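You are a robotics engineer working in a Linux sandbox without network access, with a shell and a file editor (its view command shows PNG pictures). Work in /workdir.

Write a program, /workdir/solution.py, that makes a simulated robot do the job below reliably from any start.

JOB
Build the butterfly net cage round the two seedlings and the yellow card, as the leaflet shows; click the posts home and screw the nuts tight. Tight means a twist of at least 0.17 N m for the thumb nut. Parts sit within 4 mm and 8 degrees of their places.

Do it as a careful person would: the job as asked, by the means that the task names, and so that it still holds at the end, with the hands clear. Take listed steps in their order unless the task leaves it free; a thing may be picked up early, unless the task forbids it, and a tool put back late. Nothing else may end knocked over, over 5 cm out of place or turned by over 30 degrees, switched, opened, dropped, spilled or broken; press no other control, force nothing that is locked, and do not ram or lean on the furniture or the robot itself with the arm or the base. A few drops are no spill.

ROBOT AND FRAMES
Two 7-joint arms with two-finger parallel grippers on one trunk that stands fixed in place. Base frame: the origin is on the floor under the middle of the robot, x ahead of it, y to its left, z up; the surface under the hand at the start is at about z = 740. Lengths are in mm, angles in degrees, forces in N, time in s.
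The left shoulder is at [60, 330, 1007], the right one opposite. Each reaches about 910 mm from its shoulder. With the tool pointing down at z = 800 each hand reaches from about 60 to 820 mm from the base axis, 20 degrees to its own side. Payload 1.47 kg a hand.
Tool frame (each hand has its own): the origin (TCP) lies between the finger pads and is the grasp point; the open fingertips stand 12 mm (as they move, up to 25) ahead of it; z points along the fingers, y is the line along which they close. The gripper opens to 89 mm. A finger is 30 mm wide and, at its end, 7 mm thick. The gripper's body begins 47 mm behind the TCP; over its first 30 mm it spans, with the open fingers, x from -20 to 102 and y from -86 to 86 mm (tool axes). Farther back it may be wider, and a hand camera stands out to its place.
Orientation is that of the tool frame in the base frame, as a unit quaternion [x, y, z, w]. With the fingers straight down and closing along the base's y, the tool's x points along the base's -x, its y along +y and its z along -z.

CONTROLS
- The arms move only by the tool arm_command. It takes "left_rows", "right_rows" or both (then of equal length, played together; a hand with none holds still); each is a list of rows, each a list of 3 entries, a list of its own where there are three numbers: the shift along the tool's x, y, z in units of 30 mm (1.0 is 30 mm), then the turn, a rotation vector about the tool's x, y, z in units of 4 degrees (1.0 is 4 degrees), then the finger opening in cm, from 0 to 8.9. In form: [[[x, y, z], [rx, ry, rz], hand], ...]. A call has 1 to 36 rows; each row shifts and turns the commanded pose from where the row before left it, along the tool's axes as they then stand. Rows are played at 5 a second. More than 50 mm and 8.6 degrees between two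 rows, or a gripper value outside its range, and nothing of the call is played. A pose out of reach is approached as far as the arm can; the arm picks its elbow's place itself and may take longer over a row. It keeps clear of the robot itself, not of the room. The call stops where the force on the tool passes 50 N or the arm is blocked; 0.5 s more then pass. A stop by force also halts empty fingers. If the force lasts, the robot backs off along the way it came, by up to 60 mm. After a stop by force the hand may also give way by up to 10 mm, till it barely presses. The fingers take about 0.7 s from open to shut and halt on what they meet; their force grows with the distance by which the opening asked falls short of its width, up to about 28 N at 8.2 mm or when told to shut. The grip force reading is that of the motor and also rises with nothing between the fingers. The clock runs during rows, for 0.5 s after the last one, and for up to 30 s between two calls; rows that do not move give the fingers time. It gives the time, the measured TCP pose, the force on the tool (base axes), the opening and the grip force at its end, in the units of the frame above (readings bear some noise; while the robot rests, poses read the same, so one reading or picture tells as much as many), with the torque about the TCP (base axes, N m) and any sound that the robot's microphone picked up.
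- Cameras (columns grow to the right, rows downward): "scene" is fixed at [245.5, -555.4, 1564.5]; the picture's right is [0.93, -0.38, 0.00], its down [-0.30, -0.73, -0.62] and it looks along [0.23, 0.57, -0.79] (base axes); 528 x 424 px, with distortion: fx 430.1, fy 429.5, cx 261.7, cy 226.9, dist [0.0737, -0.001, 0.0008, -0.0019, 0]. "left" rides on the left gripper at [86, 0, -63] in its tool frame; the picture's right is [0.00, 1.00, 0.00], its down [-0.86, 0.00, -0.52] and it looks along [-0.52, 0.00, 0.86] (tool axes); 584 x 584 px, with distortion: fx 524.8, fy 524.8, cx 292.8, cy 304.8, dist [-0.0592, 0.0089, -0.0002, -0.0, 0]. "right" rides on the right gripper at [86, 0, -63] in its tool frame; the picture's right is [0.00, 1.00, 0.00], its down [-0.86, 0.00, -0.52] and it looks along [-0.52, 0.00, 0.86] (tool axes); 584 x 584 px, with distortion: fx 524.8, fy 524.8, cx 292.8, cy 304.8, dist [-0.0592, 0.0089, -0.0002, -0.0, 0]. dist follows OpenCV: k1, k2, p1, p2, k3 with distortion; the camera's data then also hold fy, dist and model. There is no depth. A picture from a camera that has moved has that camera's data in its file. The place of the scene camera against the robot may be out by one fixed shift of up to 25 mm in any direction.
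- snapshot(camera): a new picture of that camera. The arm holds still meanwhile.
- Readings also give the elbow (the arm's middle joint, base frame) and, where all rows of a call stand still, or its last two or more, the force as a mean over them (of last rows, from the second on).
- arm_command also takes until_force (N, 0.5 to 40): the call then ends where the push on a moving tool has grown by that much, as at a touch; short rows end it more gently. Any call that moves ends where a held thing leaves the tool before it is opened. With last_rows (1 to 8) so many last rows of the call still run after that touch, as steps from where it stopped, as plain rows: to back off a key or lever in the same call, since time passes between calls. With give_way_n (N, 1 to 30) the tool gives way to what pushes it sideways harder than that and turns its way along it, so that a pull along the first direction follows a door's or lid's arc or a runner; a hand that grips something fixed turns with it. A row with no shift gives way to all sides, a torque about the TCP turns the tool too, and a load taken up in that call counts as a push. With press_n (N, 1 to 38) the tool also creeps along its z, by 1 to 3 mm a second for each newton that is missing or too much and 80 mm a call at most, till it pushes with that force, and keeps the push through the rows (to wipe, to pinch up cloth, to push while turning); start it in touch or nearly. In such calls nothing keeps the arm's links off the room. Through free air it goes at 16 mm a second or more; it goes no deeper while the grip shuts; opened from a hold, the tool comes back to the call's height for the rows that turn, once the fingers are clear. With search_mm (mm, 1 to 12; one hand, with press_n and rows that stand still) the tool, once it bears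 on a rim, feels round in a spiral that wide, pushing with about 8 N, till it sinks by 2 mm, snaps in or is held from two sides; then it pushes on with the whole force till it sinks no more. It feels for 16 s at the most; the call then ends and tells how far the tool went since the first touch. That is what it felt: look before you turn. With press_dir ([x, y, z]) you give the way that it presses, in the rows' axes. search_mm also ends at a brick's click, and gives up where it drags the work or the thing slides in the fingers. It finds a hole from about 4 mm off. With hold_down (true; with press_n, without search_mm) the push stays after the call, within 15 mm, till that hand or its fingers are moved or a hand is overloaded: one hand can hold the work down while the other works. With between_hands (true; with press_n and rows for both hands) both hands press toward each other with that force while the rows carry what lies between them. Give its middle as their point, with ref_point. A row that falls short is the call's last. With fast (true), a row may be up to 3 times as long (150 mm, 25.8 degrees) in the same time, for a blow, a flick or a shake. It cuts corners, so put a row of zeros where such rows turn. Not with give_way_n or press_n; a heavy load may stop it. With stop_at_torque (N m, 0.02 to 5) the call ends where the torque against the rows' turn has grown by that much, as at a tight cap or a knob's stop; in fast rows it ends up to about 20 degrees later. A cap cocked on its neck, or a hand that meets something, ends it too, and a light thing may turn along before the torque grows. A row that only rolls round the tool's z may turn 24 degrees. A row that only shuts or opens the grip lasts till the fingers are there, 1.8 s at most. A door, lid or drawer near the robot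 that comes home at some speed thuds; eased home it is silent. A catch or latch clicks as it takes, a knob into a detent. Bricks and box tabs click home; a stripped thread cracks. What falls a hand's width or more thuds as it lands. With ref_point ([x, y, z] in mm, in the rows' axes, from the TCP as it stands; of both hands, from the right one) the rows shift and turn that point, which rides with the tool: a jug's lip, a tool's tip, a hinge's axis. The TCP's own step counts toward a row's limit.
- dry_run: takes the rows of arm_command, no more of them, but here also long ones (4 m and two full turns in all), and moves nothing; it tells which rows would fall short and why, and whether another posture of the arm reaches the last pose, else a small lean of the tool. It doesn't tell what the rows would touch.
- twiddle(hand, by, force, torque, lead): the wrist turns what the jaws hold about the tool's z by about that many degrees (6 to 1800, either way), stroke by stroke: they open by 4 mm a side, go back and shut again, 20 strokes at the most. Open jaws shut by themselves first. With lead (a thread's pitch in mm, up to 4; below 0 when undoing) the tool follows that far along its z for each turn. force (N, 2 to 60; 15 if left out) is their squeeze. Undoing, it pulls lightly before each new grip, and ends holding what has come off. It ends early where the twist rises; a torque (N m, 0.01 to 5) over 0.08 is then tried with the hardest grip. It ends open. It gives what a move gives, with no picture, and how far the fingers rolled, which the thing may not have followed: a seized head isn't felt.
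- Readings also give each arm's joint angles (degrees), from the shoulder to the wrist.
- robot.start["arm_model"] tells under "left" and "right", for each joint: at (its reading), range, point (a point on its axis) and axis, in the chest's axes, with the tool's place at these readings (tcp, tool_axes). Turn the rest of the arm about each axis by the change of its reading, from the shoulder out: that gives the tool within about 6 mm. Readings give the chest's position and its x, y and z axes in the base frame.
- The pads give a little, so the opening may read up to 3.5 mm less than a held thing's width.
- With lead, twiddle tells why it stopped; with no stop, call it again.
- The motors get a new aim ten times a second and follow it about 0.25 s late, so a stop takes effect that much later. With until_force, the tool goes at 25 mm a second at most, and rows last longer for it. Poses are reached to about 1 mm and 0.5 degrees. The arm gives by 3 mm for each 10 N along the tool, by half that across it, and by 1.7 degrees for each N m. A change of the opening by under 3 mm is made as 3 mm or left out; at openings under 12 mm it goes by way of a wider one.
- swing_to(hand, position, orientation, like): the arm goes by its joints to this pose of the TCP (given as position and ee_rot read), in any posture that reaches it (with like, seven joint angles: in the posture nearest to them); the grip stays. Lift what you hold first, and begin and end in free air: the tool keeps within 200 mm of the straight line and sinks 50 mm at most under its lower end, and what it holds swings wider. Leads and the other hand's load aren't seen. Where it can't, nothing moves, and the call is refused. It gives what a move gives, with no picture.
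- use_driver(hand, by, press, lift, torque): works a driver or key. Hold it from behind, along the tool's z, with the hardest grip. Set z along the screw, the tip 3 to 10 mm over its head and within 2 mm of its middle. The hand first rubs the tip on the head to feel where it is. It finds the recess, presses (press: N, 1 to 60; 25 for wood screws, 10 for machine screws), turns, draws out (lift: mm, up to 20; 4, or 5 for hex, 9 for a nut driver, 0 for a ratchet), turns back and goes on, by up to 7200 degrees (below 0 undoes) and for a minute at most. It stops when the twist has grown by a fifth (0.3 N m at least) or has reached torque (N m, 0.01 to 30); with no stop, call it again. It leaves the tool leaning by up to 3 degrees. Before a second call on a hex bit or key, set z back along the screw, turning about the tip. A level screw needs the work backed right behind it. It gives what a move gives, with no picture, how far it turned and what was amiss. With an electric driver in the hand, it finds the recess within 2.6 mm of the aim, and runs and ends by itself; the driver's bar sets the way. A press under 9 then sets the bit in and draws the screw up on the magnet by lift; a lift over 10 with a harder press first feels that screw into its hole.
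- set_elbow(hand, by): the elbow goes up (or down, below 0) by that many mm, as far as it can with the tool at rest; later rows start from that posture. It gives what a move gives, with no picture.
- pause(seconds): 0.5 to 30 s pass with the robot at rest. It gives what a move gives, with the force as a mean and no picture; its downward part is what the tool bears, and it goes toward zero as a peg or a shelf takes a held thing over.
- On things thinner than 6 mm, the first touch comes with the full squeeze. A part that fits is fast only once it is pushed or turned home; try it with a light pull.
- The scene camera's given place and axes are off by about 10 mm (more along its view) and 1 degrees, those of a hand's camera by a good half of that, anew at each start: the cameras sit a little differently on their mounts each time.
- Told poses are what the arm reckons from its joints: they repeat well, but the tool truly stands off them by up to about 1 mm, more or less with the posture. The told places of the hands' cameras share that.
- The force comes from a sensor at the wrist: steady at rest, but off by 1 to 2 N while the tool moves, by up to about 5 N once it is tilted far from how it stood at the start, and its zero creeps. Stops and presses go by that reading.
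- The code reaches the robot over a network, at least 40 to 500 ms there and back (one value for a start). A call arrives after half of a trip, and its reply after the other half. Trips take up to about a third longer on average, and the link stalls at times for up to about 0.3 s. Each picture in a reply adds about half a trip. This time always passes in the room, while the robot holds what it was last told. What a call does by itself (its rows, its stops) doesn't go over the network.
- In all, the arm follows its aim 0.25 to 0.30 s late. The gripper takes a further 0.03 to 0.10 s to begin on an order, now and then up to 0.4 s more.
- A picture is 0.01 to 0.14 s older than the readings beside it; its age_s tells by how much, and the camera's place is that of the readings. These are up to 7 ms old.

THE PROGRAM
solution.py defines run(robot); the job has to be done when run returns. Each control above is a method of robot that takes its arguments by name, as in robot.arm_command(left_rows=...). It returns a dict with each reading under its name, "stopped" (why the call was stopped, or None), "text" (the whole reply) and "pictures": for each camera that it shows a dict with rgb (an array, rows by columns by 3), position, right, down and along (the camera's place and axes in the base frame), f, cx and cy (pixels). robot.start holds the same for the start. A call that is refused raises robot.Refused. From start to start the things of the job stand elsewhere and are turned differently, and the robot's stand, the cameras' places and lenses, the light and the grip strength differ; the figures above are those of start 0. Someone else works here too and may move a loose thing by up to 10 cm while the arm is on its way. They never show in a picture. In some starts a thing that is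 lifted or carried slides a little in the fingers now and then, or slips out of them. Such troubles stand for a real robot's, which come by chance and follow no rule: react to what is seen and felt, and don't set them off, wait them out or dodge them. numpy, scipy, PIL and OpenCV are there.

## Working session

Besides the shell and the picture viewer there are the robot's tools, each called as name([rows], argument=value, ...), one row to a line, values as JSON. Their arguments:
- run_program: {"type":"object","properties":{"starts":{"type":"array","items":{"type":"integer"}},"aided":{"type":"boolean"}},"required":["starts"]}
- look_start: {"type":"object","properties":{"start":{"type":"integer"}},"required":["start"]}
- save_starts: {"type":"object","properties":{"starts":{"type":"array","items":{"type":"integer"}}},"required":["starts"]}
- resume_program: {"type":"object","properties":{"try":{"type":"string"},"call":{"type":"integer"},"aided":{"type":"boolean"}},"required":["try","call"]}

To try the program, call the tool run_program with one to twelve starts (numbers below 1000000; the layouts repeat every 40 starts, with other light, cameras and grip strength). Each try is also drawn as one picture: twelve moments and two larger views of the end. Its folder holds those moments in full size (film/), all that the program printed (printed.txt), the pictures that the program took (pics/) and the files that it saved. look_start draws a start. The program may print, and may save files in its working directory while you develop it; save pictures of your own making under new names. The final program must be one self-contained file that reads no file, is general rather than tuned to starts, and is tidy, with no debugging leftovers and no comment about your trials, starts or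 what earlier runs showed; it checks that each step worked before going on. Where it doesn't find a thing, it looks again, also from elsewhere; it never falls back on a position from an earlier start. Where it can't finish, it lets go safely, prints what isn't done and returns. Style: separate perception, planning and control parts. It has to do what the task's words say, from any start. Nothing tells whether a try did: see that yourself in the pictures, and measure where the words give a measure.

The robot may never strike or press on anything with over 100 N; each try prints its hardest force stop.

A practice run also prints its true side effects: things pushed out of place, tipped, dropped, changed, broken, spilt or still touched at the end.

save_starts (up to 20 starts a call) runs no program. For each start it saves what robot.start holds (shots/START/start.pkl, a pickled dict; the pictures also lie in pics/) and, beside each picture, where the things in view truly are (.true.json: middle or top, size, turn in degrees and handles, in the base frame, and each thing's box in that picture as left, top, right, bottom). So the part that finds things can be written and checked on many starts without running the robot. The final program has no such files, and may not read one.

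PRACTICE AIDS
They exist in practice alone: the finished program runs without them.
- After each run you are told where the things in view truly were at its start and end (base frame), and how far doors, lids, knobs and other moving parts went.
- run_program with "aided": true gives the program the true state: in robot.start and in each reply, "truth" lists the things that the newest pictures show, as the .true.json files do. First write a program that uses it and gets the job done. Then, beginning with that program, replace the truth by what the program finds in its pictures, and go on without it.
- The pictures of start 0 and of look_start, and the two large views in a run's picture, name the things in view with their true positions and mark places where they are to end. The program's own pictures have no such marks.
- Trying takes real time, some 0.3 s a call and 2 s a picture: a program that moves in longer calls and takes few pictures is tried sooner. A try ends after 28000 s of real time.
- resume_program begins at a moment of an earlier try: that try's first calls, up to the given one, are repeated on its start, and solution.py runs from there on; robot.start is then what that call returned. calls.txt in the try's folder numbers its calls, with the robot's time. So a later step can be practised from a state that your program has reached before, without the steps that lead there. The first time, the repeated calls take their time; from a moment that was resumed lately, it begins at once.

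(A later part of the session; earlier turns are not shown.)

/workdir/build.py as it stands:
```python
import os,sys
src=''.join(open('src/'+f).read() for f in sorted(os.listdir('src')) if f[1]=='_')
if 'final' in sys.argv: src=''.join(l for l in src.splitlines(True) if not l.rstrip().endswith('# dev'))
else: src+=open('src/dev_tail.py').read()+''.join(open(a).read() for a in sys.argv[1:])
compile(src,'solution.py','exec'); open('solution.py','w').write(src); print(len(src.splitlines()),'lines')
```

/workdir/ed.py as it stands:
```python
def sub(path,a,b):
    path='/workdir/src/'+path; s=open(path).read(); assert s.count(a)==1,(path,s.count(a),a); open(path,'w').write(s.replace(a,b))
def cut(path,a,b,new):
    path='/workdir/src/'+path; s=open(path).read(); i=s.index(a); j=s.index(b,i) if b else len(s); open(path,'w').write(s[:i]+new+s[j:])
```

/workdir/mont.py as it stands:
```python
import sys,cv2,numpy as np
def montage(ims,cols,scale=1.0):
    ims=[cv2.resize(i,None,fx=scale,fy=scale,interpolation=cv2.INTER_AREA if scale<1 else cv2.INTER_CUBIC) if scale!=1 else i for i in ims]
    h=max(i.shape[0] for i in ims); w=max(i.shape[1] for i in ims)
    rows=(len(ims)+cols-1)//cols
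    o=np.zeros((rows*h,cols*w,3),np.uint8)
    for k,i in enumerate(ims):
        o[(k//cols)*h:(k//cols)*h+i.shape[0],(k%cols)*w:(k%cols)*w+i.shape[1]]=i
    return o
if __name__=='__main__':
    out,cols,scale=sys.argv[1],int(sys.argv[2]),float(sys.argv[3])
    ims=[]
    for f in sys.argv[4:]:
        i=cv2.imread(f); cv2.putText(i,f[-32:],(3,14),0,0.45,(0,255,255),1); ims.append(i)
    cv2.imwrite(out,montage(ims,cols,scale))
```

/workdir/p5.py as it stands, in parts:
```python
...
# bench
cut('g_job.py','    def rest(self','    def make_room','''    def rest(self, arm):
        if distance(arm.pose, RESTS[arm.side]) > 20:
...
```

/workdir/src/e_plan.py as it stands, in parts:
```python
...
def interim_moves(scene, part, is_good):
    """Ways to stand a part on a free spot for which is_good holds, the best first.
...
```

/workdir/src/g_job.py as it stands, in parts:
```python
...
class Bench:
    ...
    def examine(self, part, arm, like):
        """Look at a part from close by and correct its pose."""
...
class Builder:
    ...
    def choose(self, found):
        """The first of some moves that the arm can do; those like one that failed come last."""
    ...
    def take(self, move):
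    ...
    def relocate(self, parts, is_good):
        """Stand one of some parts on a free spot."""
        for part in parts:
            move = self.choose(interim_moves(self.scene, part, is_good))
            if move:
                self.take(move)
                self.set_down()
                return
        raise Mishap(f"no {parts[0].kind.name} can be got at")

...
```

```bash
cd /workdir && cp -r src src_bak4 && python3 - <<'E'
from ed import *
sub('g_job.py','''        for part in parts:
            move = self.choose(interim_moves(self.scene, part, is_good))
            if move:
                self.take(move)
''','''        for look_again, part in itertools.product((False, True), parts):
            if look_again:
                self.bench.examine(part, None, None)
            move = self.choose(interim_moves(self.scene, part, is_good))
            if move:
                self.take(move)
''')
E
python3 build.py && cat src/b_kit.py | sed -n 1,300p
```

```text
2130 lines


# ======================================================================================
# The kit: shapes of the parts and of the hand, and the parts' seats on the base
# ======================================================================================

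def oblong(length, width, x=0.0, y=0.0):
    return np.array([[1, 1], [-1, 1], [-1, -1], [1, -1]]) * [length / 2, width / 2] + [x, y]


def circle(diameter, x=0.0, y=0.0, sides=20):
    angles = np.arange(sides) * 2 * np.pi / sides
    return np.column_stack([np.cos(angles), np.sin(angles)]) * diameter / 2 + [x, y]


def level(ring, z):
    return np.column_stack([ring, np.full(len(ring), float(z))])


class Solid:
    """A convex prism or frustum along z. One without a tint is in the way, but hides nothing."""

    def __init__(self, ring, low, high, tint=None, top_ring=None):
        self.tint = tint
        self.bottom, self.top = level(ring, low), level(ring if top_ring is None else top_ring, high)
        self.corners = np.vstack([self.bottom, self.top])
        self.sides = unit(np.cross(np.roll(self.bottom, -1, 0) - self.bottom, self.top - self.bottom))
        self.planes = np.vstack([np.column_stack([self.sides, -np.sum(self.sides * self.bottom, 1)]),
                                 [0, 0, 1, -high], [0, 0, -1, low]])

    def skin(self, spacing):
        """Points all over the surface."""
        def between(first, second):
            count = int(np.ceil(np.linalg.norm(first - second, axis=-1).max() / spacing)) + 1
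            return np.linspace(first, second, count).reshape(-1, 3)

        faces = []
        for i in range(len(self.sides)):
            count = int(np.ceil(max(np.linalg.norm(ring[i - 1] - ring[i])
                                    for ring in (self.bottom, self.top)) / spacing)) + 1
            low, high = (np.linspace(ring[i - 1], ring[i], count) for ring in (self.bottom, self.top))
            faces += [between(low, high), between(low, self.bottom.mean(0) + 0 * low),
                      between(high, self.top.mean(0) + 0 * high)]
        points = np.vstack(faces)
        return points[np.unique(np.round(points / (0.5 * spacing)), axis=0, return_index=True)[1]]


class Shape:
    """Solids, and edge points that can be found in pictures.

    An edge point shows when just one of its two faces looks at the camera. Its tint names the
    mix of colours that is higher on the inner side of the edge.
    """

    def __init__(self, spacing=4.0):
        self.spacing = spacing
        self.solids = []
        self.edges = np.zeros((0, 5, 3))      # point, tangent, outward, first face, second face
        self.tints = np.zeros(0, dtype=object)
        self.owners = np.zeros(0, dtype=int)

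    @cached_property
    def box(self):
        corners = np.vstack([solid.corners for solid in self.solids])
        low, high = corners.min(0), corners.max(0)
        return Solid(oblong(*(high - low)[:2], *(high + low)[:2] / 2), low[2], high[2])

    @cached_property
    def skin(self):
        return np.vstack([solid.skin(3.0 if np.ptp(solid.corners, axis=0).max() < 50 else 7.0)
                          for solid in self.solids])

    def add_edge(self, start, end, outward, tint, faces=(UP, -UP), owner=-1, trim=1.0):
        start, end = np.asarray(start, float), np.asarray(end, float)
        length = np.linalg.norm(end - start)
        count = max(1, int(round(length / self.spacing)))
        trim = min(trim, length / 4)
        tangent = (end - start) / length
        steps = trim + (np.arange(count) + 0.5) / count * (length - 2 * trim)
        rows = [[start + step * tangent, tangent, outward, *faces] for step in steps]
        self.edges = np.concatenate([self.edges, np.array(rows, float)])
        self.tints = np.concatenate([self.tints, [tint] * count])
        self.owners = np.concatenate([self.owners, [owner] * count])

    def add_solid(self, ring, low, high, tint=None, top_ring=None, outline=""):
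        """Outline says which of the solid's edges are looked for: sides, top, bottom."""
        solid = Solid(ring, low, high, tint, top_ring)
        for i, side in enumerate(solid.sides):
            j = (i + 1) % len(solid.sides)
            for name, start, end, other in (("sides", solid.bottom[j], solid.top[j], solid.sides[j]),
                                            ("top", solid.top[i], solid.top[j], UP),
                                            ("bottom", solid.bottom[i], solid.bottom[j], -UP)):
                if name in outline:
                    self.add_edge(start, end, side + other, tint, (side, other), len(self.solids))
        self.solids.append(solid)
        return self

    def add_patch(self, ring, z, tint, trim=1.0):
        """A hole or a spot of another colour on a level face."""
        points = level(ring, z)
        for start, end in zip(points, np.roll(points, -1, 0)):
            self.add_edge(start, end, unit(np.cross(end - start, UP)), tint, trim=trim)
        return self

    def add_cross_edges(self, length, width, z, tint, outward=1, faces=lambda end: (end, -UP)):
        """Short edges across both ends of a sheet, with points enough to count."""
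        for x, y in itertools.product((-length / 2, length / 2), np.linspace(-0.25, 0.25, 4) * width):
            end = np.array([np.sign(x), 0, 0])
            self.add_edge((x, y - 0.1, z), (x, y + 0.1, z), outward * end - 0.2 * UP, tint, faces(end))
        return self

    def add_strip(self, length, width, z, tint):
        """The narrow top of a sheet."""
        return self.add_cross_edges(length, width, z, tint, faces=lambda end: (UP, -UP)).add_patch(oblong(length, width), z, tint)


ALL_EDGES = "sides top bottom"
CORNERS = [(x, y) for x in (-95.0, 95.0) for y in (-60.0, 60.0)]
BASE_HEIGHT, BOARD_HEIGHT = 18.0, 10.0
SINK = 13.0                       # depth of the slot and the recesses
PEG, POST_BODY, STUD = 11.5, 100.0, 15.5
CARD_HEIGHT, POT_HEIGHT, PANEL_HEIGHT, ROOF_PLATE, KNOB_TOP, NUT_HEIGHT = 78.0, 47.0, 99.0, 4.0, 25.0, 15.0


def base_shape():
    """Origin in the middle of the top face, x along the long side. Parts have theirs at the foot."""
    shape = Shape(4.0).add_solid(oblong(230, 160), -BASE_HEIGHT, 0, "dark")
    top = level(oblong(230, 160), 0)
    for start, end in zip(top, np.roll(top, -1, 0)):
        side = unit(np.cross(end - start, UP))
        shape.add_edge(start, end, side, "dark", (UP, side), 0, trim=10)
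        shape.add_edge(start, end, side, "light", (UP, 0.15 * UP - side), 0, trim=10)
    shape.spacing = 3.0
    for x, y in CORNERS:
        shape.add_patch(oblong(14.4, 14.4, x, y), 0, "dark")
    for x in (-47, 47):
        shape.add_patch(circle(40.7, x, sides=36), 0, "dark")
    return shape.add_patch(oblong(3.9, 46), 0, "dark")


def card_shape(held=False):
    shape = Shape(3.0).add_solid(oblong(45, 3), 4.8, CARD_HEIGHT, "yellow", outline="sides")
    shape.add_solid(oblong(37, 3), 0, 4.8, "yellow", oblong(45, 3)).add_cross_edges(45, 3, 4.8, "yellow")
    if held:
        return shape.add_cross_edges(45, 3, CARD_HEIGHT, "white")
    return shape.add_strip(45, 3, CARD_HEIGHT, "bright")


def seedling_shape():
    shape = Shape(3.0)
    shape.add_solid(circle(34, sides=36), 0, POT_HEIGHT - 4, "clay", circle(48, sides=36), "sides bottom")
    shape.add_solid(circle(51, sides=36), POT_HEIGHT - 4, POT_HEIGHT, "clay", outline="top bottom")
    return shape.add_solid(circle(30, sides=12), 60, 88, None, circle(58, sides=12))


def post_shape():
    shape = Shape(3.0).add_solid(oblong(13.6, 13.6), 0, PEG, "green", outline="sides bottom")
    shape.add_solid(oblong(11, 11), PEG, PEG + POST_BODY, "green")
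    for x, y in oblong(13.8, 13.8):
        shape.add_solid(oblong(8.2, 8.2, x, y), PEG, PEG + POST_BODY, "green", outline=ALL_EDGES)
    return shape.add_solid(circle(6, sides=12), PEG + POST_BODY, PEG + POST_BODY + STUD, "dark")


def panel_shape(length):
    shape = Shape(4.0).add_solid(oblong(length, 4), 0, PANEL_HEIGHT - 8, "white")
    shape.add_solid(oblong(length, 4), PANEL_HEIGHT - 8, PANEL_HEIGHT, "white", oblong(length - 5, 4))
    return shape.add_strip(length - 5, 4, PANEL_HEIGHT, "white")


def held_panel_shape(length):
    """A panel as the hand that holds it sees it: edge on, with the seams of its frame."""
    shape = Shape(4.0).add_solid(oblong(length, 4), 4, PANEL_HEIGHT - 8, "white", outline="sides")
    shape.add_solid(oblong(length, 4), PANEL_HEIGHT - 8, PANEL_HEIGHT, "white", oblong(length - 5, 4), "sides")
    shape.add_patch(oblong(length - 5, 4), PANEL_HEIGHT, "white").add_cross_edges(length, 4, 4, "white")
    for outward in (1, -1):
        shape.add_cross_edges(length - 22.2 + 0.4 * outward, 4, PANEL_HEIGHT, "dark", outward, lambda end: (UP, -UP))
    return shape


def roof_shape():
    shape = Shape(5.0).add_solid(oblong(218, 148), 0, ROOF_PLATE, "white")
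    shape.add_patch(oblong(218, 148), ROOF_PLATE, "white", trim=8)
    for x in (-45.9, 45.9):
        shape.add_patch(oblong(73.3, 95.4, x), ROOF_PLATE, "dark")
    for x, y in CORNERS:
        shape.add_patch(circle(7.5, x, y, sides=10), ROOF_PLATE, "dark")
    return shape.add_solid(circle(24.6), KNOB_TOP - 12, KNOB_TOP, "green", outline="sides top")


def nut_shape():
    shape = Shape(2.0).add_solid(circle(14.6), 0, 4, "dark", outline="sides bottom")
    shape.add_solid(circle(24.3, sides=30), 4, NUT_HEIGHT, "dark", outline=ALL_EDGES)
    for z in (0, NUT_HEIGHT):
        shape.add_patch(circle(6.3, sides=12), z, "dark")
    return shape


def block(ring, low, high):
    return Shape().add_solid(ring, low, high, "dark")


@dataclass(frozen=True, eq=False)
class Look:
    """How a part that stands or lies in some way looks from above."""
    mark: str                   # the colour that gives it away,
    outline: np.ndarray         # the area that has this colour
    height: float               # and that area's height over the ground
    period: float               # the least turn that leaves the outline the same; 0 if round
    poses: tuple                # the part's possible poses, from the ground under the outline
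    hole: np.ndarray = None


@dataclass(frozen=True, eq=False)
class Kind:
    name: str
    shape: Shape
    period: float               # the least turn about its axis that leaves it the same; 0 if round
    middle: float               # the height of its middle
    looks: tuple
    holder: Shape = None        # what it stands in before it is used
    held_shape: Shape = None    # its shape from close by, if more of it shows then


def tumbled(middle, height, tilts):
    """Poses of a part that is tilted in any direction, with its middle at a height."""
    return tuple(shift(z=height) @ turn(z=yaw) @ turn(y=tilt) @ shift(z=-middle)
                 for tilt in tilts for yaw in range(0, 360, 30 if 0 < tilt < 180 else 360))


def panel_kind(name, length):
    look = Look("white", oblong(length - 5, 4), PANEL_HEIGHT, 180, (shift(),))
    return Kind(name, panel_shape(length), 180, 50, (look,), block(oblong(length + 8, 12), 0, 22),
                held_panel_shape(length))


BASE = Kind("base", base_shape(), 180, 0, (Look("wood", oblong(230, 160), BASE_HEIGHT, 180, (shift(z=BASE_HEIGHT),)),))
CARD = Kind("yellow card", card_shape(), 180, 39,
            (Look("yellow", oblong(45, 4), 55, 180, (shift(),)),), block(oblong(53, 11), 0, 22), card_shape(held=True))
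SEEDLING = Kind("seedling", seedling_shape(), 0, 26, (
    Look("clay", circle(52), POT_HEIGHT, 0, (shift(),), circle(44)),
    Look("clay", np.array([[23, 25], [-23, 17], [-23, -17], [23, -25]]), 22, 360,
         (shift(2, 0, 21) @ turn(y=80) @ shift(z=-26),))))
POST = Kind("corner post", post_shape(), 90, 62,
            (Look("green", oblong(22, 22), PEG + POST_BODY, 90, (shift(z=1),)),), block(oblong(25, 25), -1, 15))
PANELS = SHORT_PANEL, LONG_PANEL = panel_kind("short panel", 108), panel_kind("long panel", 178)
ROOF = Kind("roof", roof_shape(), 180, 2, (Look("white", oblong(218, 148), 12, 180, (shift(z=8), shift()), oblong(165, 95)),),
            block(oblong(12, 174, 68), -8, 0).add_solid(oblong(12, 174, -68), -8, 0, "dark"))
NUT = Kind("thumb nut", nut_shape(), 0, 9,
           (Look("grey", circle(23), 11, 0, (shift(), *tumbled(9, 10, (25, 55, 90, 135, 180)))),))

LEAFLET = [                     # what goes where on the base, in the order of the leaflet's steps
    (CARD, [shift(z=-SINK) @ turn(z=90)]),
    (SEEDLING, [shift(x, 0, -SINK) for x in (-47, 47)]),
    (POST, [shift(x, y, -PEG) for x, y in CORNERS]),
    (SHORT_PANEL, [shift(x) @ turn(z=90) for x in (-95, 95)]),
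    (LONG_PANEL, [shift(0, y) for y in (-60, 60)]),
    (ROOF, [shift(z=POST_BODY)]),
    (NUT, [shift(x, y, POST_BODY + ROOF_PLATE) for x, y in CORNERS]),
]


def tip_depth(opening):
    """How far the fingertips stand ahead of the TCP."""
    return np.sqrt(55.0 ** 2 - (opening / 2 - 9) ** 2) - 29.6


@lru_cache(maxsize=None)
def hand_shape(opening):
    """The hand in the tool's frame, at an opening in whole mm."""
    shape, tip = Shape(), tip_depth(opening)
    for side in (1, -1):
        def across(length, inner, outer):
            return oblong(length, outer - inner, 0, side * (opening + inner + outer) / 2)

        shape.add_solid(across(32, 0, 7), tip - 4, tip, "dark", across(26, 0, 7))
        shape.add_solid(across(32, 0, 7), tip - 48, tip - 4, "dark")
        shape.add_solid(across(15, 7, 15), tip - 48, tip - 9, "dark")
        shape.add_solid(across(36, 0, 43), tip - 72, tip - 42, "dark", across(32, 0, 20))
    shape.add_solid(oblong(36, 86 + opening), -77, -47)
    shape.add_solid(oblong(70, 94), -220, -47)
    shape.add_solid(oblong(70, 60, 68), -100, -47)
    return shape.add_solid(oblong(24, 60, -42), -125, -78)


def finger_outline(opening):
    """The edges of half-open fingers that the hand's own camera sees."""
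    shape = Shape(1.0)
    for side in (1, -1):
        def point(x, y, z):
            return x, side * (opening / 2 + y), tip_depth(opening) + z

        shape.add_edge(point(15.45, 2, -2.2), point(15.45, 6.6, -2.2), UP, "dark", trim=0.5)
        shape.add_edge(point(15.95, 6.91, -6.66), point(15.95, 6.91, -17.66), (0, side, 0), "dark")
        shape.add_edge(point(5.5, 10.9, -9.31), point(5.5, 13.1, -9.31), UP, "dark", trim=0.5)
        shape.add_edge(point(7.23, 14.13, -14.66), point(7.23, 14.13, -32.66), (0, side, 0), "dark")
    return shape
```

run_program(starts=[104,106,107,108,109,132,133,150], aided=true)

```text
start 104: the program ran to its end; ended at 1705 s after 1031 calls; force stops 1, the hardest at 53 N; side effects: none; picture: runs/036_start104/film.png
truly, at the start (base frame, mm): yellow pest card middle [539.0, -285.0, 789.0], turned -90.0 degrees; cauliflower seedling middle [489.0, 270.0, 794.0], turned -90.0 degrees; cauliflower seedling middle [382.0, 395.0, 794.0], turned 176.0 degrees; long net panel middle [679.0, -190.0, 799.0], turned -90.0 degrees; long net panel middle [624.0, -190.0, 799.0], turned -90.0 degrees; short net panel middle [569.0, -155.0, 799.0], turned -90.0 degrees; short net panel middle [514.0, -155.0, 799.0], turned -90.0 degrees; net roof middle [629.0, 355.0, 771.0], turned -90.0 degrees; corner post middle [429.0, -90.0, 814.0], turned -90.0 degrees; corner post middle [429.0, -155.0, 814.0], turned -90.0 degrees; corner post middle [429.0, -220.0, 814.0], turned -90.0 degrees; corner post middle [429.0, -285.0, 814.0], turned -90.0 degrees; thumb nut middle [371.0, 60.0, 757.0], turned 10.0 degrees; thumb nut middle [388.0, 163.0, 757.0], turned -14.0 degrees; thumb nut middle [415.0, 507.0,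 757.0], turned -151.0 degrees; thumb nut middle [488.0, 471.0, 757.0], turned -179.0 degrees
truly, at the end (base frame, mm): yellow pest card middle [559.0, 85.0, 794.0], turned 179.0 degrees; cauliflower seedling middle [558.0, 37.0, 799.0], turned -137.0 degrees; long net panel middle [500.0, 86.0, 817.0], turned -92.0 degrees; long net panel middle [620.0, 84.0, 817.0], turned -92.0 degrees; short net panel middle [556.0, -10.0, 817.0], turned 179.0 degrees; net roof middle [560.0, 84.0, 881.0], turned -92.0 degrees; corner post middle [496.0, -8.0, 820.0], turned -92.0 degrees; corner post middle [616.0, -12.0, 820.0], turned -92.0 degrees; thumb nut middle [616.0, -12.0, 880.0], turned -38.0 degrees; thumb nut middle [496.0, -8.0, 879.0], turned 70.0 degrees; thumb nut middle [623.0, 178.0, 880.0], turned 151.0 degrees
The cage is built.

start 106: the program ran to its end; ended at 1996 s after 1114 calls; force stops 1, the hardest at 76 N; side effects: none; picture: runs/036_start106/film.png
truly, at the start (base frame, mm): yellow pest card middle [439.0, -335.0, 789.0], turned -90.0 degrees; cauliflower seedling middle [389.0, 220.0, 794.0], turned -90.0 degrees; cauliflower seedling middle [389.0, 310.0, 794.0], turned -50.0 degrees; long net panel middle [579.0, -240.0, 799.0], turned -90.0 degrees; long net panel middle [524.0, -240.0, 799.0], turned -90.0 degrees; short net panel middle [469.0, -205.0, 799.0], turned -90.0 degrees; short net panel middle [414.0, -205.0, 799.0], turned -90.0 degrees; net roof middle [529.0, 305.0, 771.0], turned -90.0 degrees; corner post middle [329.0, -140.0, 814.0], turned -90.0 degrees; corner post middle [329.0, -205.0, 814.0], turned -90.0 degrees; corner post middle [329.0, -270.0, 814.0], turned -90.0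 degrees; corner post middle [329.0, -335.0, 814.0], turned -90.0 degrees; thumb nut middle [329.0, 486.0, 752.0], turned -175.0 degrees; thumb nut middle [307.0, -7.0, 757.0], turned 41.0 degrees; thumb nut middle [299.0, 147.0, 757.0], turned -99.0 degrees; thumb nut middle [276.0, 381.0, 757.0], turned 93.0 degrees
truly, at the end (base frame, mm): yellow pest card middle [460.0, 34.0, 794.0], turned -2.0 degrees; cauliflower seedling middle [462.0, 81.0, 799.0], turned -91.0 degrees; cauliflower seedling middle [459.0, -14.0, 799.0], turned -112.0 degrees; long net panel middle [400.0, 36.0, 817.0], turned -91.0 degrees; long net panel middle [519.0, 33.0, 817.0], turned -91.0 degrees; short net panel middle [463.0, 129.0, 817.0], turned -1.0 degrees; short net panel middle [457.0, -60.0, 817.0], turned -1.0 degrees; net roof middle [460.0, 33.0, 881.0], turned -91.0 degrees; corner post middle [397.0, -60.0, 820.0], turned -91.0 degrees; corner post middle [517.0, -62.0, 820.0], turned -92.0 degrees; corner post middle [522.0, 128.0, 820.0], turned -1.0 degrees; corner post middle [402.0, 130.0, 820.0], turned -1.0 degrees; thumb nut middle [517.0, -62.0, 880.0], turned 95.0 degrees; thumb nut middle [397.0, -60.0, 880.0], turned 11.0 degrees; thumb nut middle [522.0, 128.0, 880.0], turned -128.0 degrees; thumb nut middle [402.0, 130.0, 880.0], turned 48.0 degrees
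The cage is built.

start 107: the program ran to its end; ended at 252 s after 165 calls; force stops 0; side effects: none; picture: runs/036_start107/film.png
truly, at the start (base frame, mm): yellow pest card middle [539.0, -285.0, 789.0], turned -90.0 degrees; cauliflower seedling middle [514.0, 247.0, 794.0], turned 89.0 degrees; cauliflower seedling middle [442.0, 555.0, 763.0], turned 32.0 degrees; long net panel middle [679.0, -190.0, 799.0], turned -90.0 degrees; long net panel middle [624.0, -190.0, 799.0], turned -90.0 degrees; short net panel middle [569.0, -155.0, 799.0], turned -90.0 degrees; short net panel middle [514.0, -155.0, 799.0], turned -90.0 degrees; net roof middle [629.0, 355.0, 771.0], turned -90.0 degrees; corner post middle [429.0, -90.0, 814.0], turned -90.0 degrees; corner post middle [429.0, -155.0, 814.0], turned -90.0 degrees; corner post middle [429.0, -220.0, 814.0], turned -90.0 degrees; corner post middle [429.0, -285.0, 814.0], turned -90.0 degrees; thumb nut middle [385.0, 229.0, 757.0], turned -2.0 degrees; thumb nut middle [388.0, 178.0, 757.0], turned 174.0 degrees; thumb nut middle [405.0, 430.0, 757.0], turned -150.0 degrees; thumb nut middle [406.0, 525.0, 752.0], turned 150.0 degrees
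truly, at the end (base frame, mm): yellow pest card middle [565.0, 80.0, 794.0], turned -180.0 degrees; cauliflower seedling middle [564.0, 33.0, 799.0], turned 44.0 degrees; cauliflower seedling middle [442.0, 555.0, 763.0], turned 32.0 degrees; long net panel middle [679.0, -190.0, 799.0], turned -90.0 degrees; long net panel middle [624.0, -190.0, 799.0], turned -90.0 degrees; short net panel middle [569.0, -155.0, 799.0], turned -90.0 degrees; short net panel middle [514.0, -155.0, 799.0], turned -90.0 degrees; net roof middle [629.0, 355.0, 771.0], turned -90.0 degrees; corner post middle [429.0, -90.0, 814.0], turned -90.0 degrees; corner post middle [429.0, -220.0, 814.0], turned -90.0 degrees; corner post middle [429.0, -285.0, 814.0], turned -90.0 degrees; thumb nut middle [385.0, 229.0, 757.0], turned -2.0 degrees; thumb nut middle [388.0, 178.0, 757.0], turned 174.0 degrees; thumb nut middle [405.0, 430.0, 757.0], turned -150.0 degrees; thumb nut middle [406.0, 525.0, 752.0], turned 150.0 degrees; cage base middle [564.0, 80.0, 759.0], turned -90.0 degrees
d not self.fill_seat(kind, seat):
                                                                       ~~~~~~~~~~~~~~^^^^^^^^^^^^
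  File "solution.py", line 2006, in fill_seat
    self.relocate(parts, lambda part: plan([part]))
    ~~~~~~~~~~~~~^^^^^^^^^^^^^^^^^^^^^^^^^^^^^^^^^^
  File "solution.py", line 1931, in relocate
    self.bench.examine(part, None, None)
    ~~~~~~~~~~~~~~~~~~^^^^^^^^^^^^^^^^^^
  File "solution.py", line 1713, in examine
    views = [self.any_look_at(part.middle, away + 30, arm, attitude(easy_yaw(arm.side, top) + by, -5))
                                                                             ^^^^^^^^
AttributeError: 'NoneType' object has no attribute 'side'

start 108: the program ran to its end; ended at 1731 s after 1129 calls; force stops 1, the hardest at 61 N; side effects: none; picture: runs/036_start108/film.png
truly, at the start (base frame, mm): yellow pest card middle [439.0, -285.0, 789.0], turned -90.0 degrees; cauliflower seedling middle [389.0, 270.0, 794.0], turned -90.0 degrees; cauliflower seedling middle [313.0, 287.0, 794.0], turned -117.0 degrees; long net panel middle [579.0, -190.0, 799.0], turned -90.0 degrees; long net panel middle [524.0, -190.0, 799.0], turned -90.0 degrees; short net panel middle [469.0, -155.0, 799.0], turned -90.0 degrees; short net panel middle [414.0, -155.0, 799.0], turned -90.0 degrees; net roof middle [529.0, 355.0, 771.0], turned -90.0 degrees; corner post middle [329.0, -90.0, 814.0], turned -90.0 degrees; corner post middle [329.0, -155.0, 814.0], turned -90.0 degrees; corner post middle [329.0, -220.0, 814.0], turned -90.0 degrees; corner post middle [329.0, -285.0, 814.0], turned -90.0 degrees; thumb nut middle [259.0, 381.0, 750.0], turned -111.0 degrees; thumb nut middle [291.0, 124.0, 757.0], turned -165.0 degrees; thumb nut middle [259.0, 201.0, 750.0], turned -62.0 degrees; thumb nut middle [343.0, 488.0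, 757.0], turned 35.0 degrees
truly, at the end (base frame, mm): yellow pest card middle [461.0, 81.0, 794.0], turned 178.0 degrees; cauliflower seedling middle [464.0, 128.0, 799.0], turned -46.0 degrees; cauliflower seedling middle [459.0, 35.0, 799.0], turned -164.0 degrees; long net panel middle [401.0, 84.0, 817.0], turned -92.0 degrees; long net panel middle [520.0, 80.0, 818.0], turned -92.0 degrees; short net panel middle [458.0, -13.0, 818.0], turned -2.0 degrees; short net panel middle [465.0, 177.0, 817.0], turned -2.0 degrees; net roof middle [461.0, 81.0, 881.0], turned -92.0 degrees; corner post middle [404.0, 178.0, 820.0], turned -92.0 degrees; corner post middle [398.0, -12.0, 820.0], turned -92.0 degrees; corner post middle [524.0, 175.0, 820.0], turned -2.0 degrees; corner post middle [518.0, -15.0, 820.0], turned -92.0 degrees; thumb nut middle [398.0, -12.0, 880.0], turned 141.0 degrees; thumb nut middle [518.0, -15.0, 880.0], turned 156.0 degrees; thumb nut middle [404.0, 178.0, 879.0], turned -170.0 degrees; thumb nut middle [524.0, 175.0, 880.0], turned -6.0 degrees
The cage is built.

start 109: the program ran to its end; ended at 190 s after 119 calls; force stops 0; side effects: none; picture: runs/036_start109/film.png
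truly, at the start (base frame, mm): yellow pest card middle [489.0, -385.0, 789.0], turned -90.0 degrees; cauliflower seedling middle [439.0, 170.0, 794.0], turned -90.0 degrees; cauliflower seedling middle [335.0, 465.0, 764.0], turned -3.0 degrees; long net panel middle [629.0, -290.0, 799.0], turned -90.0 degrees; long net panel middle [574.0, -290.0, 799.0], turned -90.0 degrees; short net panel middle [519.0, -255.0, 799.0], turned -90.0 degrees; short net panel middle [464.0, -255.0, 799.0], turned -90.0 degrees; net roof middle [579.0, 255.0, 771.0], turned -90.0 degrees; corner post middle [379.0, -190.0, 814.0], turned -90.0 degrees; corner post middle [379.0, -255.0, 814.0], turned -90.0 degrees; corner post middle [379.0, -320.0, 814.0], turned -90.0 degrees; corner post middle [379.0, -385.0, 814.0], turned -90.0 degrees; thumb nut middle [322.0, 171.0, 757.0], turned -80.0 degrees; thumb nut middle [333.0, 49.0, 757.0], turned 94.0 degrees; thumb nut middle [461.0, 382.0, 757.0], turned 55.0 degrees; thumb nut middle [332.0, 296.0, 757.0], turned -107.0 degrees
truly, at the end (base frame, mm): yellow pest card middle [495.0, -279.0, 789.0], turned -64.0 degrees; cauliflower seedling middle [439.0, 170.0, 794.0], turned -90.0 degrees; cauliflower seedling middle [335.0, 465.0, 764.0], turned -3.0 degrees; long net panel middle [629.0, -290.0, 799.0], turned -90.0 degrees; long net panel middle [574.0, -290.0, 799.0], turned -90.0 degrees; short net panel middle [519.0, -255.0, 799.0], turned -90.0 degrees; short net panel middle [464.0, -255.0, 799.0], turned -90.0 degrees; net roof middle [579.0, 255.0, 771.0], turned -90.0 degrees; corner post middle [379.0, -190.0, 814.0], turned -90.0 degrees; corner post middle [379.0, -255.0, 814.0], turned -90.0 degrees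; corner post middle [379.0, -320.0, 814.0], turned -90.0 degrees; corner post middle [379.0, -385.0, 814.0], turned -90.0 degrees; thumb nut middle [322.0, 171.0, 757.0], turned -80.0 degrees; thumb nut middle [333.0, 49.0, 757.0], turned 94.0 degrees; thumb nut middle [461.0, 382.0, 757.0], turned 55.0 degrees; thumb nut middle [332.0, 296.0, 757.0], turned -107.0 degrees
Trying again: the right arm did not get there: stopped in row 10 (right hand): the held thing left the tool; the commanded pose is now the measured one.
Trying again: no yellow card can be got at.
Trying again: no yellow card can be got at.
Trying again: no yellow card can be got at.
Giving up: a step does not succeed.
Not done: 1 x yellow card, 2 x seedling, 4 x corner post, 2 x short panel, 2 x long panel, 1 x roof, 4 x thumb nut.

start 132: the program ran to its end; ended at 2205 s after 1253 calls; force stops 1, the hardest at 50 N; side effects: none; picture: runs/036_start132/film.png
truly, at the start (base frame, mm): yellow pest card middle [589.0, -285.0, 789.0], turned -90.0 degrees; cauliflower seedling middle [539.0, 270.0, 794.0], turned -90.0 degrees; cauliflower seedling middle [441.0, 81.0, 794.0], turned -98.0 degrees; long net panel middle [729.0, -190.0, 799.0], turned -90.0 degrees; long net panel middle [674.0, -190.0, 799.0], turned -90.0 degrees; short net panel middle [619.0, -155.0, 799.0], turned -90.0 degrees; short net panel middle [564.0, -155.0, 799.0], turned -90.0 degrees; net roof middle [679.0, 355.0, 771.0], turned -90.0 degrees; corner post middle [479.0, -90.0, 814.0], turned -90.0 degrees; corner post middle [479.0, -155.0, 814.0], turned -90.0 degrees; corner post middle [479.0, -220.0, 814.0], turned -90.0 degrees; corner post middle [479.0, -285.0, 814.0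], turned -90.0 degrees; thumb nut middle [404.0, 209.0, 752.0], turned -94.0 degrees; thumb nut middle [402.0, 395.0, 752.0], turned -90.0 degrees; thumb nut middle [503.0, 348.0, 757.0], turned -114.0 degrees; thumb nut middle [575.0, 427.0, 757.0], turned -125.0 degrees
truly, at the end (base frame, mm): yellow pest card middle [614.0, 96.0, 794.0], turned 179.0 degrees; cauliflower seedling middle [616.0, 139.0, 799.0], turned -32.0 degrees; cauliflower seedling middle [613.0, 44.0, 799.0], turned -128.0 degrees; long net panel middle [554.0, 93.0, 817.0], turned -91.0 degrees; long net panel middle [674.0, 92.0, 817.0], turned -92.0 degrees; short net panel middle [617.0, 187.0, 817.0], turned -1.0 degrees; short net panel middle [611.0, -2.0, 817.0], turned 179.0 degrees; net roof middle [615.0, 92.0, 881.0], turned -91.0 degrees; corner post middle [676.0, 186.0, 820.0], turned -2.0 degrees; corner post middle [556.0, 189.0, 820.0], turned -1.0 degrees; corner post middle [552.0, -1.0, 820.0], turned -92.0 degrees; thumb nut middle [552.0, -1.0, 880.0], turned -116.0 degrees; thumb nut middle [556.0, 189.0, 879.0], turned -130.0 degrees; thumb nut middle [676.0, 186.0, 880.0], turned -139.0 degrees
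Trying again: the right arm did not get there: stopped in row 12 (right hand): the arm was blocked (forearm on something outside); the commanded pose is now the measured one.
The cage is built.

start 133: the program ran to its end; ended at 409 s after 275 calls; force stops 0; side effects: none; picture: runs/036_start133/film.png
truly, at the start (base frame, mm): yellow pest card middle [539.0, -435.0, 789.0], turned -90.0 degrees; cauliflower seedling middle [480.0, 109.0, 794.0], turned -80.0 degrees; cauliflower seedling middle [407.0, 228.0, 794.0], turned -126.0 degrees; long net panel middle [679.0, -340.0, 799.0], turned -90.0 degrees; long net panel middle [624.0, -340.0, 799.0], turned -90.0 degrees; short net panel middle [569.0, -305.0, 799.0], turned -90.0 degrees; short net panel middle [514.0, -305.0, 799.0], turned -90.0 degrees; net roof middle [629.0, 205.0, 771.0], turned -90.0 degrees; corner post middle [429.0, -240.0, 814.0], turned -90.0 degrees; corner post middle [429.0, -305.0, 814.0], turned -90.0 degrees; corner post middle [429.0, -370.0, 814.0], turned -90.0 degrees; corner post middle [429.0, -435.0, 814.0], turned -90.0 degrees; thumb nut middle [359.0, -44.0, 750.0], turned -9.0 degrees; thumb nut middle [411.0, 333.0, 757.0], turned -83.0 degrees; thumb nut middle [480.0, 374.0, 750.0], turned 0.0 degrees; thumb nut middle [360.0, 67.0, 751.0], turned -42.0 degrees
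truly, at the end (base frame, mm): yellow pest card middle [556.0, -74.0, 794.0], turned 0.0 degrees; cauliflower seedling middle [558.0, -28.0, 799.0], turned -66.0 degrees; cauliflower seedling middle [556.0, -122.0, 799.0], turned -172.0 degrees; long net panel middle [679.0, -340.0, 799.0], turned -90.0 degrees; long net panel middle [624.0, -340.0, 799.0], turned -90.0 degrees; short net panel middle [569.0, -305.0, 799.0], turned -90.0 degrees; short net panel middle [514.0, -305.0, 799.0], turned -90.0 degrees; net roof middle [629.0, 205.0, 771.0], turned -90.0 degrees; corner post middle [429.0, -240.0, 814.0], turned -90.0 degrees; corner post middle [429.0, -305.0, 814.0], turned -90.0 degrees; corner post middle [429.0, -370.0, 814.0], turned -90.0 degrees; corner post middle [429.0, -435.0, 814.0], turned -90.0 degrees; thumb nut middle [358.0, -44.0, 750.0], turned -9.0 degrees; thumb nut middle [411.0, 333.0, 757.0], turned -83.0 degrees; thumb nut middle [404.0, -151.0, 757.0], turned 167.0 degrees; thumb nut middle [406.0, 191.0, 757.0], turned 68.0 degrees
^^^
  File "solution.py", line 1973, in attempt
    if step(*arguments):
       ~~~~^^^^^^^^^^^^
  File "solution.py", line 2071, in lay_out_nuts
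    self.relocate(awkward, lambda part: can_be_picked(later, part))
    ~~~~~~~~~~~~~^^^^^^^^^^^^^^^^^^^^^^^^^^^^^^^^^^^^^^^^^^^^^^^^^^
  File "solution.py", line 1931, in relocate
    self.bench.examine(part, None, None)
    ~~~~~~~~~~~~~~~~~~^^^^^^^^^^^^^^^^^^
  File "solution.py", line 1713, in examine
    views = [self.any_look_at(part.middle, away + 30, arm, attitude(easy_yaw(arm.side, top) + by, -5))
                                                                             ^^^^^^^^
AttributeError: 'NoneType' object has no attribute 'side'

start 150: the program ran to its end; ended at 2399 s after 1311 calls; force stops 1, the hardest at 50 N; side effects: none; picture: runs/036_start150/film.png
truly, at the start (base frame, mm): yellow pest card middle [439.0, -335.0, 789.0], turned -90.0 degrees; cauliflower seedling middle [346.0, 217.0, 794.0], turned 159.0 degrees; cauliflower seedling middle [343.0, 355.0, 794.0], turned -174.0 degrees; long net panel middle [579.0, -240.0, 799.0], turned -90.0 degrees; long net panel middle [524.0, -240.0, 799.0], turned -90.0 degrees; short net panel middle [469.0, -205.0, 799.0], turned -90.0 degrees; short net panel middle [414.0, -205.0, 799.0], turned -90.0 degrees; net roof middle [529.0, 305.0, 771.0], turned -90.0 degrees; corner post middle [329.0, -140.0, 814.0], turned -90.0 degrees; corner post middle [329.0, -205.0, 814.0], turned -90.0 degrees; corner post middle [329.0, -270.0, 814.0], turned -90.0 degrees; corner post middle [329.0, -335.0, 814.0], turned -90.0 degrees; thumb nut middle [274.0, 114.0, 757.0], turned 78.0 degrees; thumb nut middle [260.0, 338.0, 751.0], turned -103.0 degrees; thumb nut middle [322.0, 458.0, 757.0], turned -47.0 degrees; thumb nut middle [280.0, 248.0, 757.0], turned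 4.0 degrees
truly, at the end (base frame, mm): yellow pest card middle [456.0, 33.0, 794.0], turned 2.0 degrees; cauliflower seedling middle [456.0, 76.0, 799.0], turned 161.0 degrees; cauliflower seedling middle [457.0, -16.0, 799.0], turned 128.0 degrees; long net panel middle [292.0, -15.0, 752.0], turned -82.0 degrees; long net panel middle [516.0, 32.0, 817.0], turned -88.0 degrees; short net panel middle [460.0, -65.0, 817.0], turned 3.0 degrees; short net panel middle [453.0, 125.0, 817.0], turned 2.0 degrees; net roof middle [457.0, 30.0, 881.0], turned -88.0 degrees; corner post middle [400.0, -68.0, 820.0], turned -88.0 degrees; corner post middle [393.0, 122.0, 820.0], turned -88.0 degrees; corner post middle [512.0, 127.0, 820.0], turned 3.0 degrees; thumb nut middle [512.0, 127.0, 880.0], turned 40.0 degrees; thumb nut middle [520.0, -63.0, 880.0], turned 80.0 degrees; thumb nut middle [400.0, -68.0, 880.0], turned 175.0 degrees; thumb nut middle [393.0, 122.0, 880.0], turned -20.0 degrees
Trying again: the left arm did not get there: stopped in row 7 (left hand): the held thing left the tool; the commanded pose is now the measured one.
The cage is built.
```

```bash
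cd /workdir && python3 sm.py 036_start107 036_start109 036_start133 036_start150 036_start132 036_start106 | cut -c1-330
```

```text
== 036_start107
#86 card R c0.4 l0: lo-0.7
    try: _run(robot)
         ~~~~^^^^^^^
                ~~~~~~~~~~~~~~~~~~~~^^
    ~~~~~~~~~~~~^^^^^^^^^^^^^^^^^^^^^^^^^^^^^^^^
    if step(*arguments):
       ~~~~^^^^^^^^^^^^
                                                                       ~~~~~~~~~~~~~~^^^^^^^^^^^^
    ~~~~~~~~~~~~~^^^^^^^^^^^^^^^^^^^^^^^^^^^^^^^^^^
    ~~~~~~~~~~~~~~~~~~^^^^^^^^^^^^^^^^^^
                                                                             ^^^^^^^^

#124 seedling L c-0.2 l0: lo0.2 seat(0.63 0.46/17|-0.2 0. 0.4)
== 036_start109
#86 card R c0.4 l0: THUD !!the right arm did not get there: stopped in row 10 (right hand): the h !!no yellow card can be got at !!no yellow card can be got at !!no yellow card can be got at
== 036_start133
#86 card R c0.3 l0: lo14.4 se0.4 cage(0.91 0.79/321|-7.4 -4.3 0.2)
#126 seedling R c-0.2 l0: lo0.3 seat(0.60 0.41/17|0. -0.4 0.6)
#163 seedling L c-0.2 l0: lo0.5
#207 nut R c0.7 l56: !!right [-84. -18. 134. 119. 23. 48. -71.] 0 lo0.2
    try: _run(robot)
         ~~~~^^^^^^^
                ~~~~~~~~~~~~~~~~~~~~^^
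    self.attempt(self.lay_out_nuts)
    ~~~~~~~~~~~~^^^^^^^^^^^^^^^^^^^
    if step(*arguments):
       ~~~~^^^^^^^^^^^^
    ~~~~~~~~~~~~~^^^^^^^^^^^^^^^^^^^^^^^^^^^^^^^^^^^^^^^^^^^^^^^^^^
    ~~~~~~~~~~~~~~~~~~^^^^^^^^^^^^^^^^^^
                                                                             ^^^^^^^^

#243 nut L c2.3 l39: lo-0.8
== 036_start150
#86 card R c0.5 l0: lo12.5 se-0.8
#123 seedling R c-0.2 l0: lo0.3 seat(0.60 0.32/16|0.1 -0.5 0.5)
#164 seedling L c-0.2 l0: held(0.82|0.8 0. 0.8|0. -2.1 0.) lo1.1 seat(0.63 0.53/19|0.4 -0.4 0.6)
#209 nut R c5.4 l9: !!right [-88. -66. 127. 44. 44. 81. 41.] 0 held(0.49|0.3 -0.2 0.3|-0.1 -0. -0.) lo0.1
#254 post L c-0.1 l0: THUD !!the left arm did not get there: stopped in row 7 (left hand): the held
#292 post R c-0.1 l0: lo4.0 pr3.8 pu-4.4
#339 post L c-0.1 l0: held(0.98|-0.4 1.6 -3.|0.3 0.2 -0.) lo2.5 pu-3.1
#383 post R c0.6 l0: held(1.00|0.1 -2.2 -3.5|0.2 -0.1 -0.) lo0.8 pu-8.2
#421 post L c-0.1 l0: lo3.8 pr3.6 pu2.1
#467 panel L c0.9 l0: lo13.9
#511 panel L c1.0 l0: lo15.1
#552 panel R c0.4 l0: lo2.0
#593 panel R c0.4 l0: held(0.81|9.9 0.1 -2.4|0. -5.1 -0.4) cage(0.58 0.42/40|0.1 -0.1 -0.1) held(0.74|9.8 0.2 -2.|-0. -5. -0.4) cage(0.42 0.34/16|-5.1 5.7 -0.1) lo12.5 se7.9 lo8.1 pr7.7 cage(0.87 0.63/105|-8.4 -8.3 0.2) seat(0.30 0.14/17|-0. -0.2 -0.) seat(0.17 0.14/14|-0. -0.4 -0.)
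#756 roof L c0.0 l0: THUD lo2.4
#797 nut L c-0.3 l0: held(0.49|-0.2 0. 0.6|-0. -0.2 -0.) lo8.0 se2.0 tighten(right 144 -86.65 [ 0. 0. -0.]) tight(True 0.27)
#924 nut R c-0.3 l0: lo10.2 se3.2 pr3.1 tighten(right 144 -68.64 [ 0. 0. -0.]) tight(True 0.23)
#1058 nut L c-0.2 l0: lo5.5 pr5.8 tighten(left 144 -158.76 [ 0. 0. -0.]) tight(True 0.23)
#1171 nut R c0.3 l0: held(0.76|-2.1 0. -1.8|0. 0.3 0.) cage(0.54 0.47/36|0.8 2.3 0.5) held(0.73|-2.2 0. -1.8|-0. 0.5 -0.) cage(0.54 0.46/34|-0. 1.7 0.6) lo7.5 se-2.3 tighten(left 144 -140.78 [ 0. 0. -0.]) tight(True 0.27)
== 036_start132
#86 card R c0.5 l0: lo11.8 se-1.1
#121 seedling L c-0.2 l0: lo0.6 seat(0.36 0.25/9|0.3 -0.5 -0.1)
#157 seedling L c0.1 l0: lo0.1
#198 nut L c3.2 l29: held(0.78|-2.2 -0. 1.|-0. -0.3 0.) lo-1.8
#237 nut R c2.9 l36: lo1.6
#275 nut L c2.0 l60: lo6.3
#307 nut R c1.8 l60: !!the right arm did not get there: stopped in row 12 (right hand): the a
#325 nut L c2.5 l60: lo6.3
#368 post L c-0.1 l0: lo10.0 se-0.5 pu-2.1 cage(0.88 0.76/227|2.9 0.3 -0.2)
#413 post R c0.2 l8: lo9.5 se0.4 pu-0.8 cage(0.80 0.62/190|-3.6 10.1 0.2)
#452 post L c0.5 l8: lo0.5 pu-5.7 seat(1.00 0.87/49|0. 0.2 -2.2)
#493 post R c0.2 l0: held(1.00|-2.2 0. -0.|0. 1.4 0.) lo10.4 se0.5 pu-4.3
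#530 panel R c1.1 l0: lo14.0
#570 panel L c1.8 l22: held(0.84|0. -0. -3.7|0. -0. 0.1) lo111.0 se96.5 lo96.5 held(0.85|0.1 -0. -3.8|0.1 -0.1 0.1) lo15.9
#625 panel R c2.0 l38: lo-0.4
#660 panel R c0.6 l8: lo-0.3
#698 roof L c0.0 l0: lo1.4
#744 nut L c-0.0 l8: lo10.3 se3.9 pr3.8 tighten(left 108 -161.01 [ 2.6 -7.6 0. ]) tight(True 0.30)
#887 nut L c-0.2 l0: lo9.7 se4.0 pr4.0 tighten(left 144 -125.99 [-0. -0. 0.]) tight(True 0.24)
#1007 nut L c-0.1 l0: lo9.1 se3.3 pr3.4 tighten(right 144 -72.24 [-0. -0. 0.]) tight(True 0.27)
#1141 nut L c0.2 l0: lo9.3 se0.9 tighten(left 144 -126.72 [-0. -0. 0.]) tight(True 0.26)
== 036_start106
#86 card R c0.5 l0: lo12.2 se-0.8 cage(0.93 0.82/309|-7.7 0.3 -0.1)
#121 seedling R c-0.3 l0: lo0.5 seat(0.69 0.56/19|0.4 -0.3 0.1)
#165 seedling L c-0.2 l0: lo0.7 seat(0.63 0.56/18|0.4 -0.5 0.4)
#207 nut L c2.5 l37: lo5.8
#247 post L c-0.1 l0: !!left [-98. -48. 150. 54. 22. 83. -32.] 0 cage(0.66 0.45/75|-0.5 3.6 -0.2) lo12.1 se1.1 pu-4.3 cage(0.80 0.65/216|-0.3 -2.8 -0.2)
#296 post L c-0.1 l0: lo9.6 se0.0 pu-1.3 cage(0.87 0.79/276|-0.4 -3.1 -0.1)
#332 post R c-0.1 l0: lo0.7 pu-5.3 cage(0.85 0.76/298|2.4 5.4 -0.4)
#373 post L c-0.1 l0: lo1.6 pu-4.1
#413 panel L c1.0 l0: lo13.2
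#444 panel L c0.9 l0: lo13.8
#483 panel R c0.4 l0: lo0.4
#522 panel R c0.4 l0: lo0.4
#568 roof L c0.0 l0: lo1.3
#612 nut L c-0.3 l0: lo10.1 se2.6 seat(0.75 0.65/33|0.8 0.6 5.6) tighten(left 144 -143.99 [ 0. 0. -0.]) tight(True 0.23)
#742 nut R c-0.3 l0: held(0.46|-0.8 0. 1.9|0. 0.3 -0.) lo2.8 tighten(left 144 -125.63 [ 0. 0. -0.]) tight(True 0.22)
#861 nut L c-0.2 l0: lo10.0 se2.3 cage(0.96 0.89/192|0.4 3. -0.6) tighten(right 144 -72.17 [ 0. 0. -0.]) tight(True 0.22)
#974 nut L c0.8 l8: lo8.9 se1.6 seat(0.48 0.40/18|1.1 0.4 4.1) tighten(right 144 -54.71 [ 0. 0. -0.]) tight(True 0.22)
```

```bash
cd /workdir && cat runs/036_start109/log.txt | tail -32 | cut -c1-260; ls runs/036_start109/pics | tail -20; cat dd.py; cat kv.py
```

```text
#1 t4 swung [-18.4 -34.   -1.2 117.3  -0.7  96.5   0.6]
#2 t7 swung [-24.6 -30.1  -3.1 114.6  -1.3  95.3  -7.5]
#24 t36 calibrated right 0.92 0.91 [514.6 -19.9 767.7] [5.4 7.2 8.8]
#63 t91 calibrated left 0.99 0.93 [514.8 -19.1 767.3] [-3.3  2.8 -1.1]
#84 t119 found roof [579.3 255.8 759.3] 0
#84 t119 found long panel [ 629.7 -290.   799.3] 0
#84 t119 found long panel [ 574.7 -290.2  799.3] 0
#84 t119 found short panel [ 519.6 -255.   799.3] 0
#84 t119 found short panel [ 464.6 -255.   799.3] 0
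#84 t119 found yellow card [ 489.6 -385.   788.3] 0
#84 t119 found corner post [ 380.  -384.9  812.3] 0
#84 t119 found corner post [ 379.9 -190.2  812.3] 0
#84 t119 found corner post [ 379.9 -320.   812.3] 0
#84 t119 found corner post [ 379.9 -255.1  812.3] 0
#84 t119 found seedling [335.7 448.9 761.6] 80
#84 t119 found seedling [439.6 170.6 775.3] 0
#84 t119 found thumb nut [461.3 382.8 758.3] 0
#84 t119 found thumb nut [333.7  49.3 758.3] 0
#84 t119 found thumb nut [332.5 296.7 758.3] 0
#84 t119 found thumb nut [322.9 171.4 758.3] 0
#86 t134 take yellow card right 0.40 [ 489.6 -385.   810.2] 90.09 [ 0. -0.  0.]
#91 t143 examined yellow card [1.00 0.89/40] [-0.1  0.3  0. ] [ 0.   0.  -0.2]
#103 t162 gripped 2.90 [-0.1  0.1  0.2] [-0.1  0.6 -0.5] [-28.   9.  21. 136.  -6.  36.  87.]
#106 t166    reply arm_command thud stopped in row 10 (right hand): the held thing left the tool; the commanded pose is now the measured one
#106 t166 short right [-17.2  -5.6  28.4 121.4   2.5  63.7  64.1] [  84.  -310.9 1303.2] [500.8 -19.2 880.2] 237.98
#106 t166 MISHAP the right arm did not get there: stopped in row 10 (right hand): the held thing left the tool; the commanded pose is now the measured one
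#118 t184 found yellow card [ 496.6 -278.2  788.3] 0
#119 t190 MISHAP no yellow card can be got at
#119 t190 MISHAP no yellow card can be got at
#119 t190 MISHAP no yellow card can be got at
063_left.json
063_left.png
070_left.json
070_left.png
077_left.json
077_left.png
085_left.json
085_left.png
091_left.json
091_left.png
097_left.json
097_left.png
102_left.json
102_left.png
111_right.json
111_right.png
136_right.json
136_right.png
142_right.json
142_right.png
import pickle,glob,cv2,numpy as np
from mont import montage
RUNS=sorted(glob.glob('runs/01[78]_*'))
def data(r): return pickle.load(open(r+'/data.pkl','rb'))
def save(ims,cols,scale=1,name='v/m.png'): cv2.imwrite(name,montage([np.ascontiguousarray(i[:,:,::-1]) if i.ndim==3 else cv2.cvtColor(i,8) for i in ims],cols,scale))
def gam(im,g=1.8): return (255*(im/255.)**(1/g)).astype(np.uint8)
from pl import *
import pl
KINDS={k.name:k for k in NEEDED}
def scene_of(s):
    return Scene(rigid(s['base']),s['board'],[(KINDS[n].holder,p) for n,p in s['holders']],[Part(KINDS[n],p) for n,p in s['loose']],[(KINDS[n],p) for n,p in s['built']])
def load(run):
    K=pickle.load(open(sorted(glob.glob('runs/'+run+'/kept.pkl') or glob.glob('runs/'+run+'*/kept.pkl'))[0],'rb'))
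    for k in K:
        v=View.__new__(View); v.__dict__.update(k['view']); v.rgb=cv2.imdecode(v.rgb,1); v._kept={}; v.eye=Eye.__new__(Eye); v.eye.__dict__.update(k['eye'])
        k['view']=v; k['scene']=scene_of(k['scene']); k['kind']=KINDS[k['kind']]
    return K
def shown(view,g=1.3,scale=1):
    im=cv2.resize(gam(view.rgb,g),None,fx=scale,fy=scale,interpolation=cv2.INTER_CUBIC); return mark(im,view,scale)
def mark(im,view,scale=1,good=(0,0,255)):
    k=0
    for T,seen in zip(LAST['traces'],LAST['seen']):
        m=LAST['misses'][k:k+len(T.points)]; k+=len(m)
        if T.view is view:
            for p,e in zip(T.project(seen),m): cv2.circle(im,tuple(np.int32(((p+.5)*scale-.5)*16)),24,good if abs(e)<1.2 else (255,0,255) if e<90 else (255,0,0),-1,cv2.LINE_AA,4)
    return im
```

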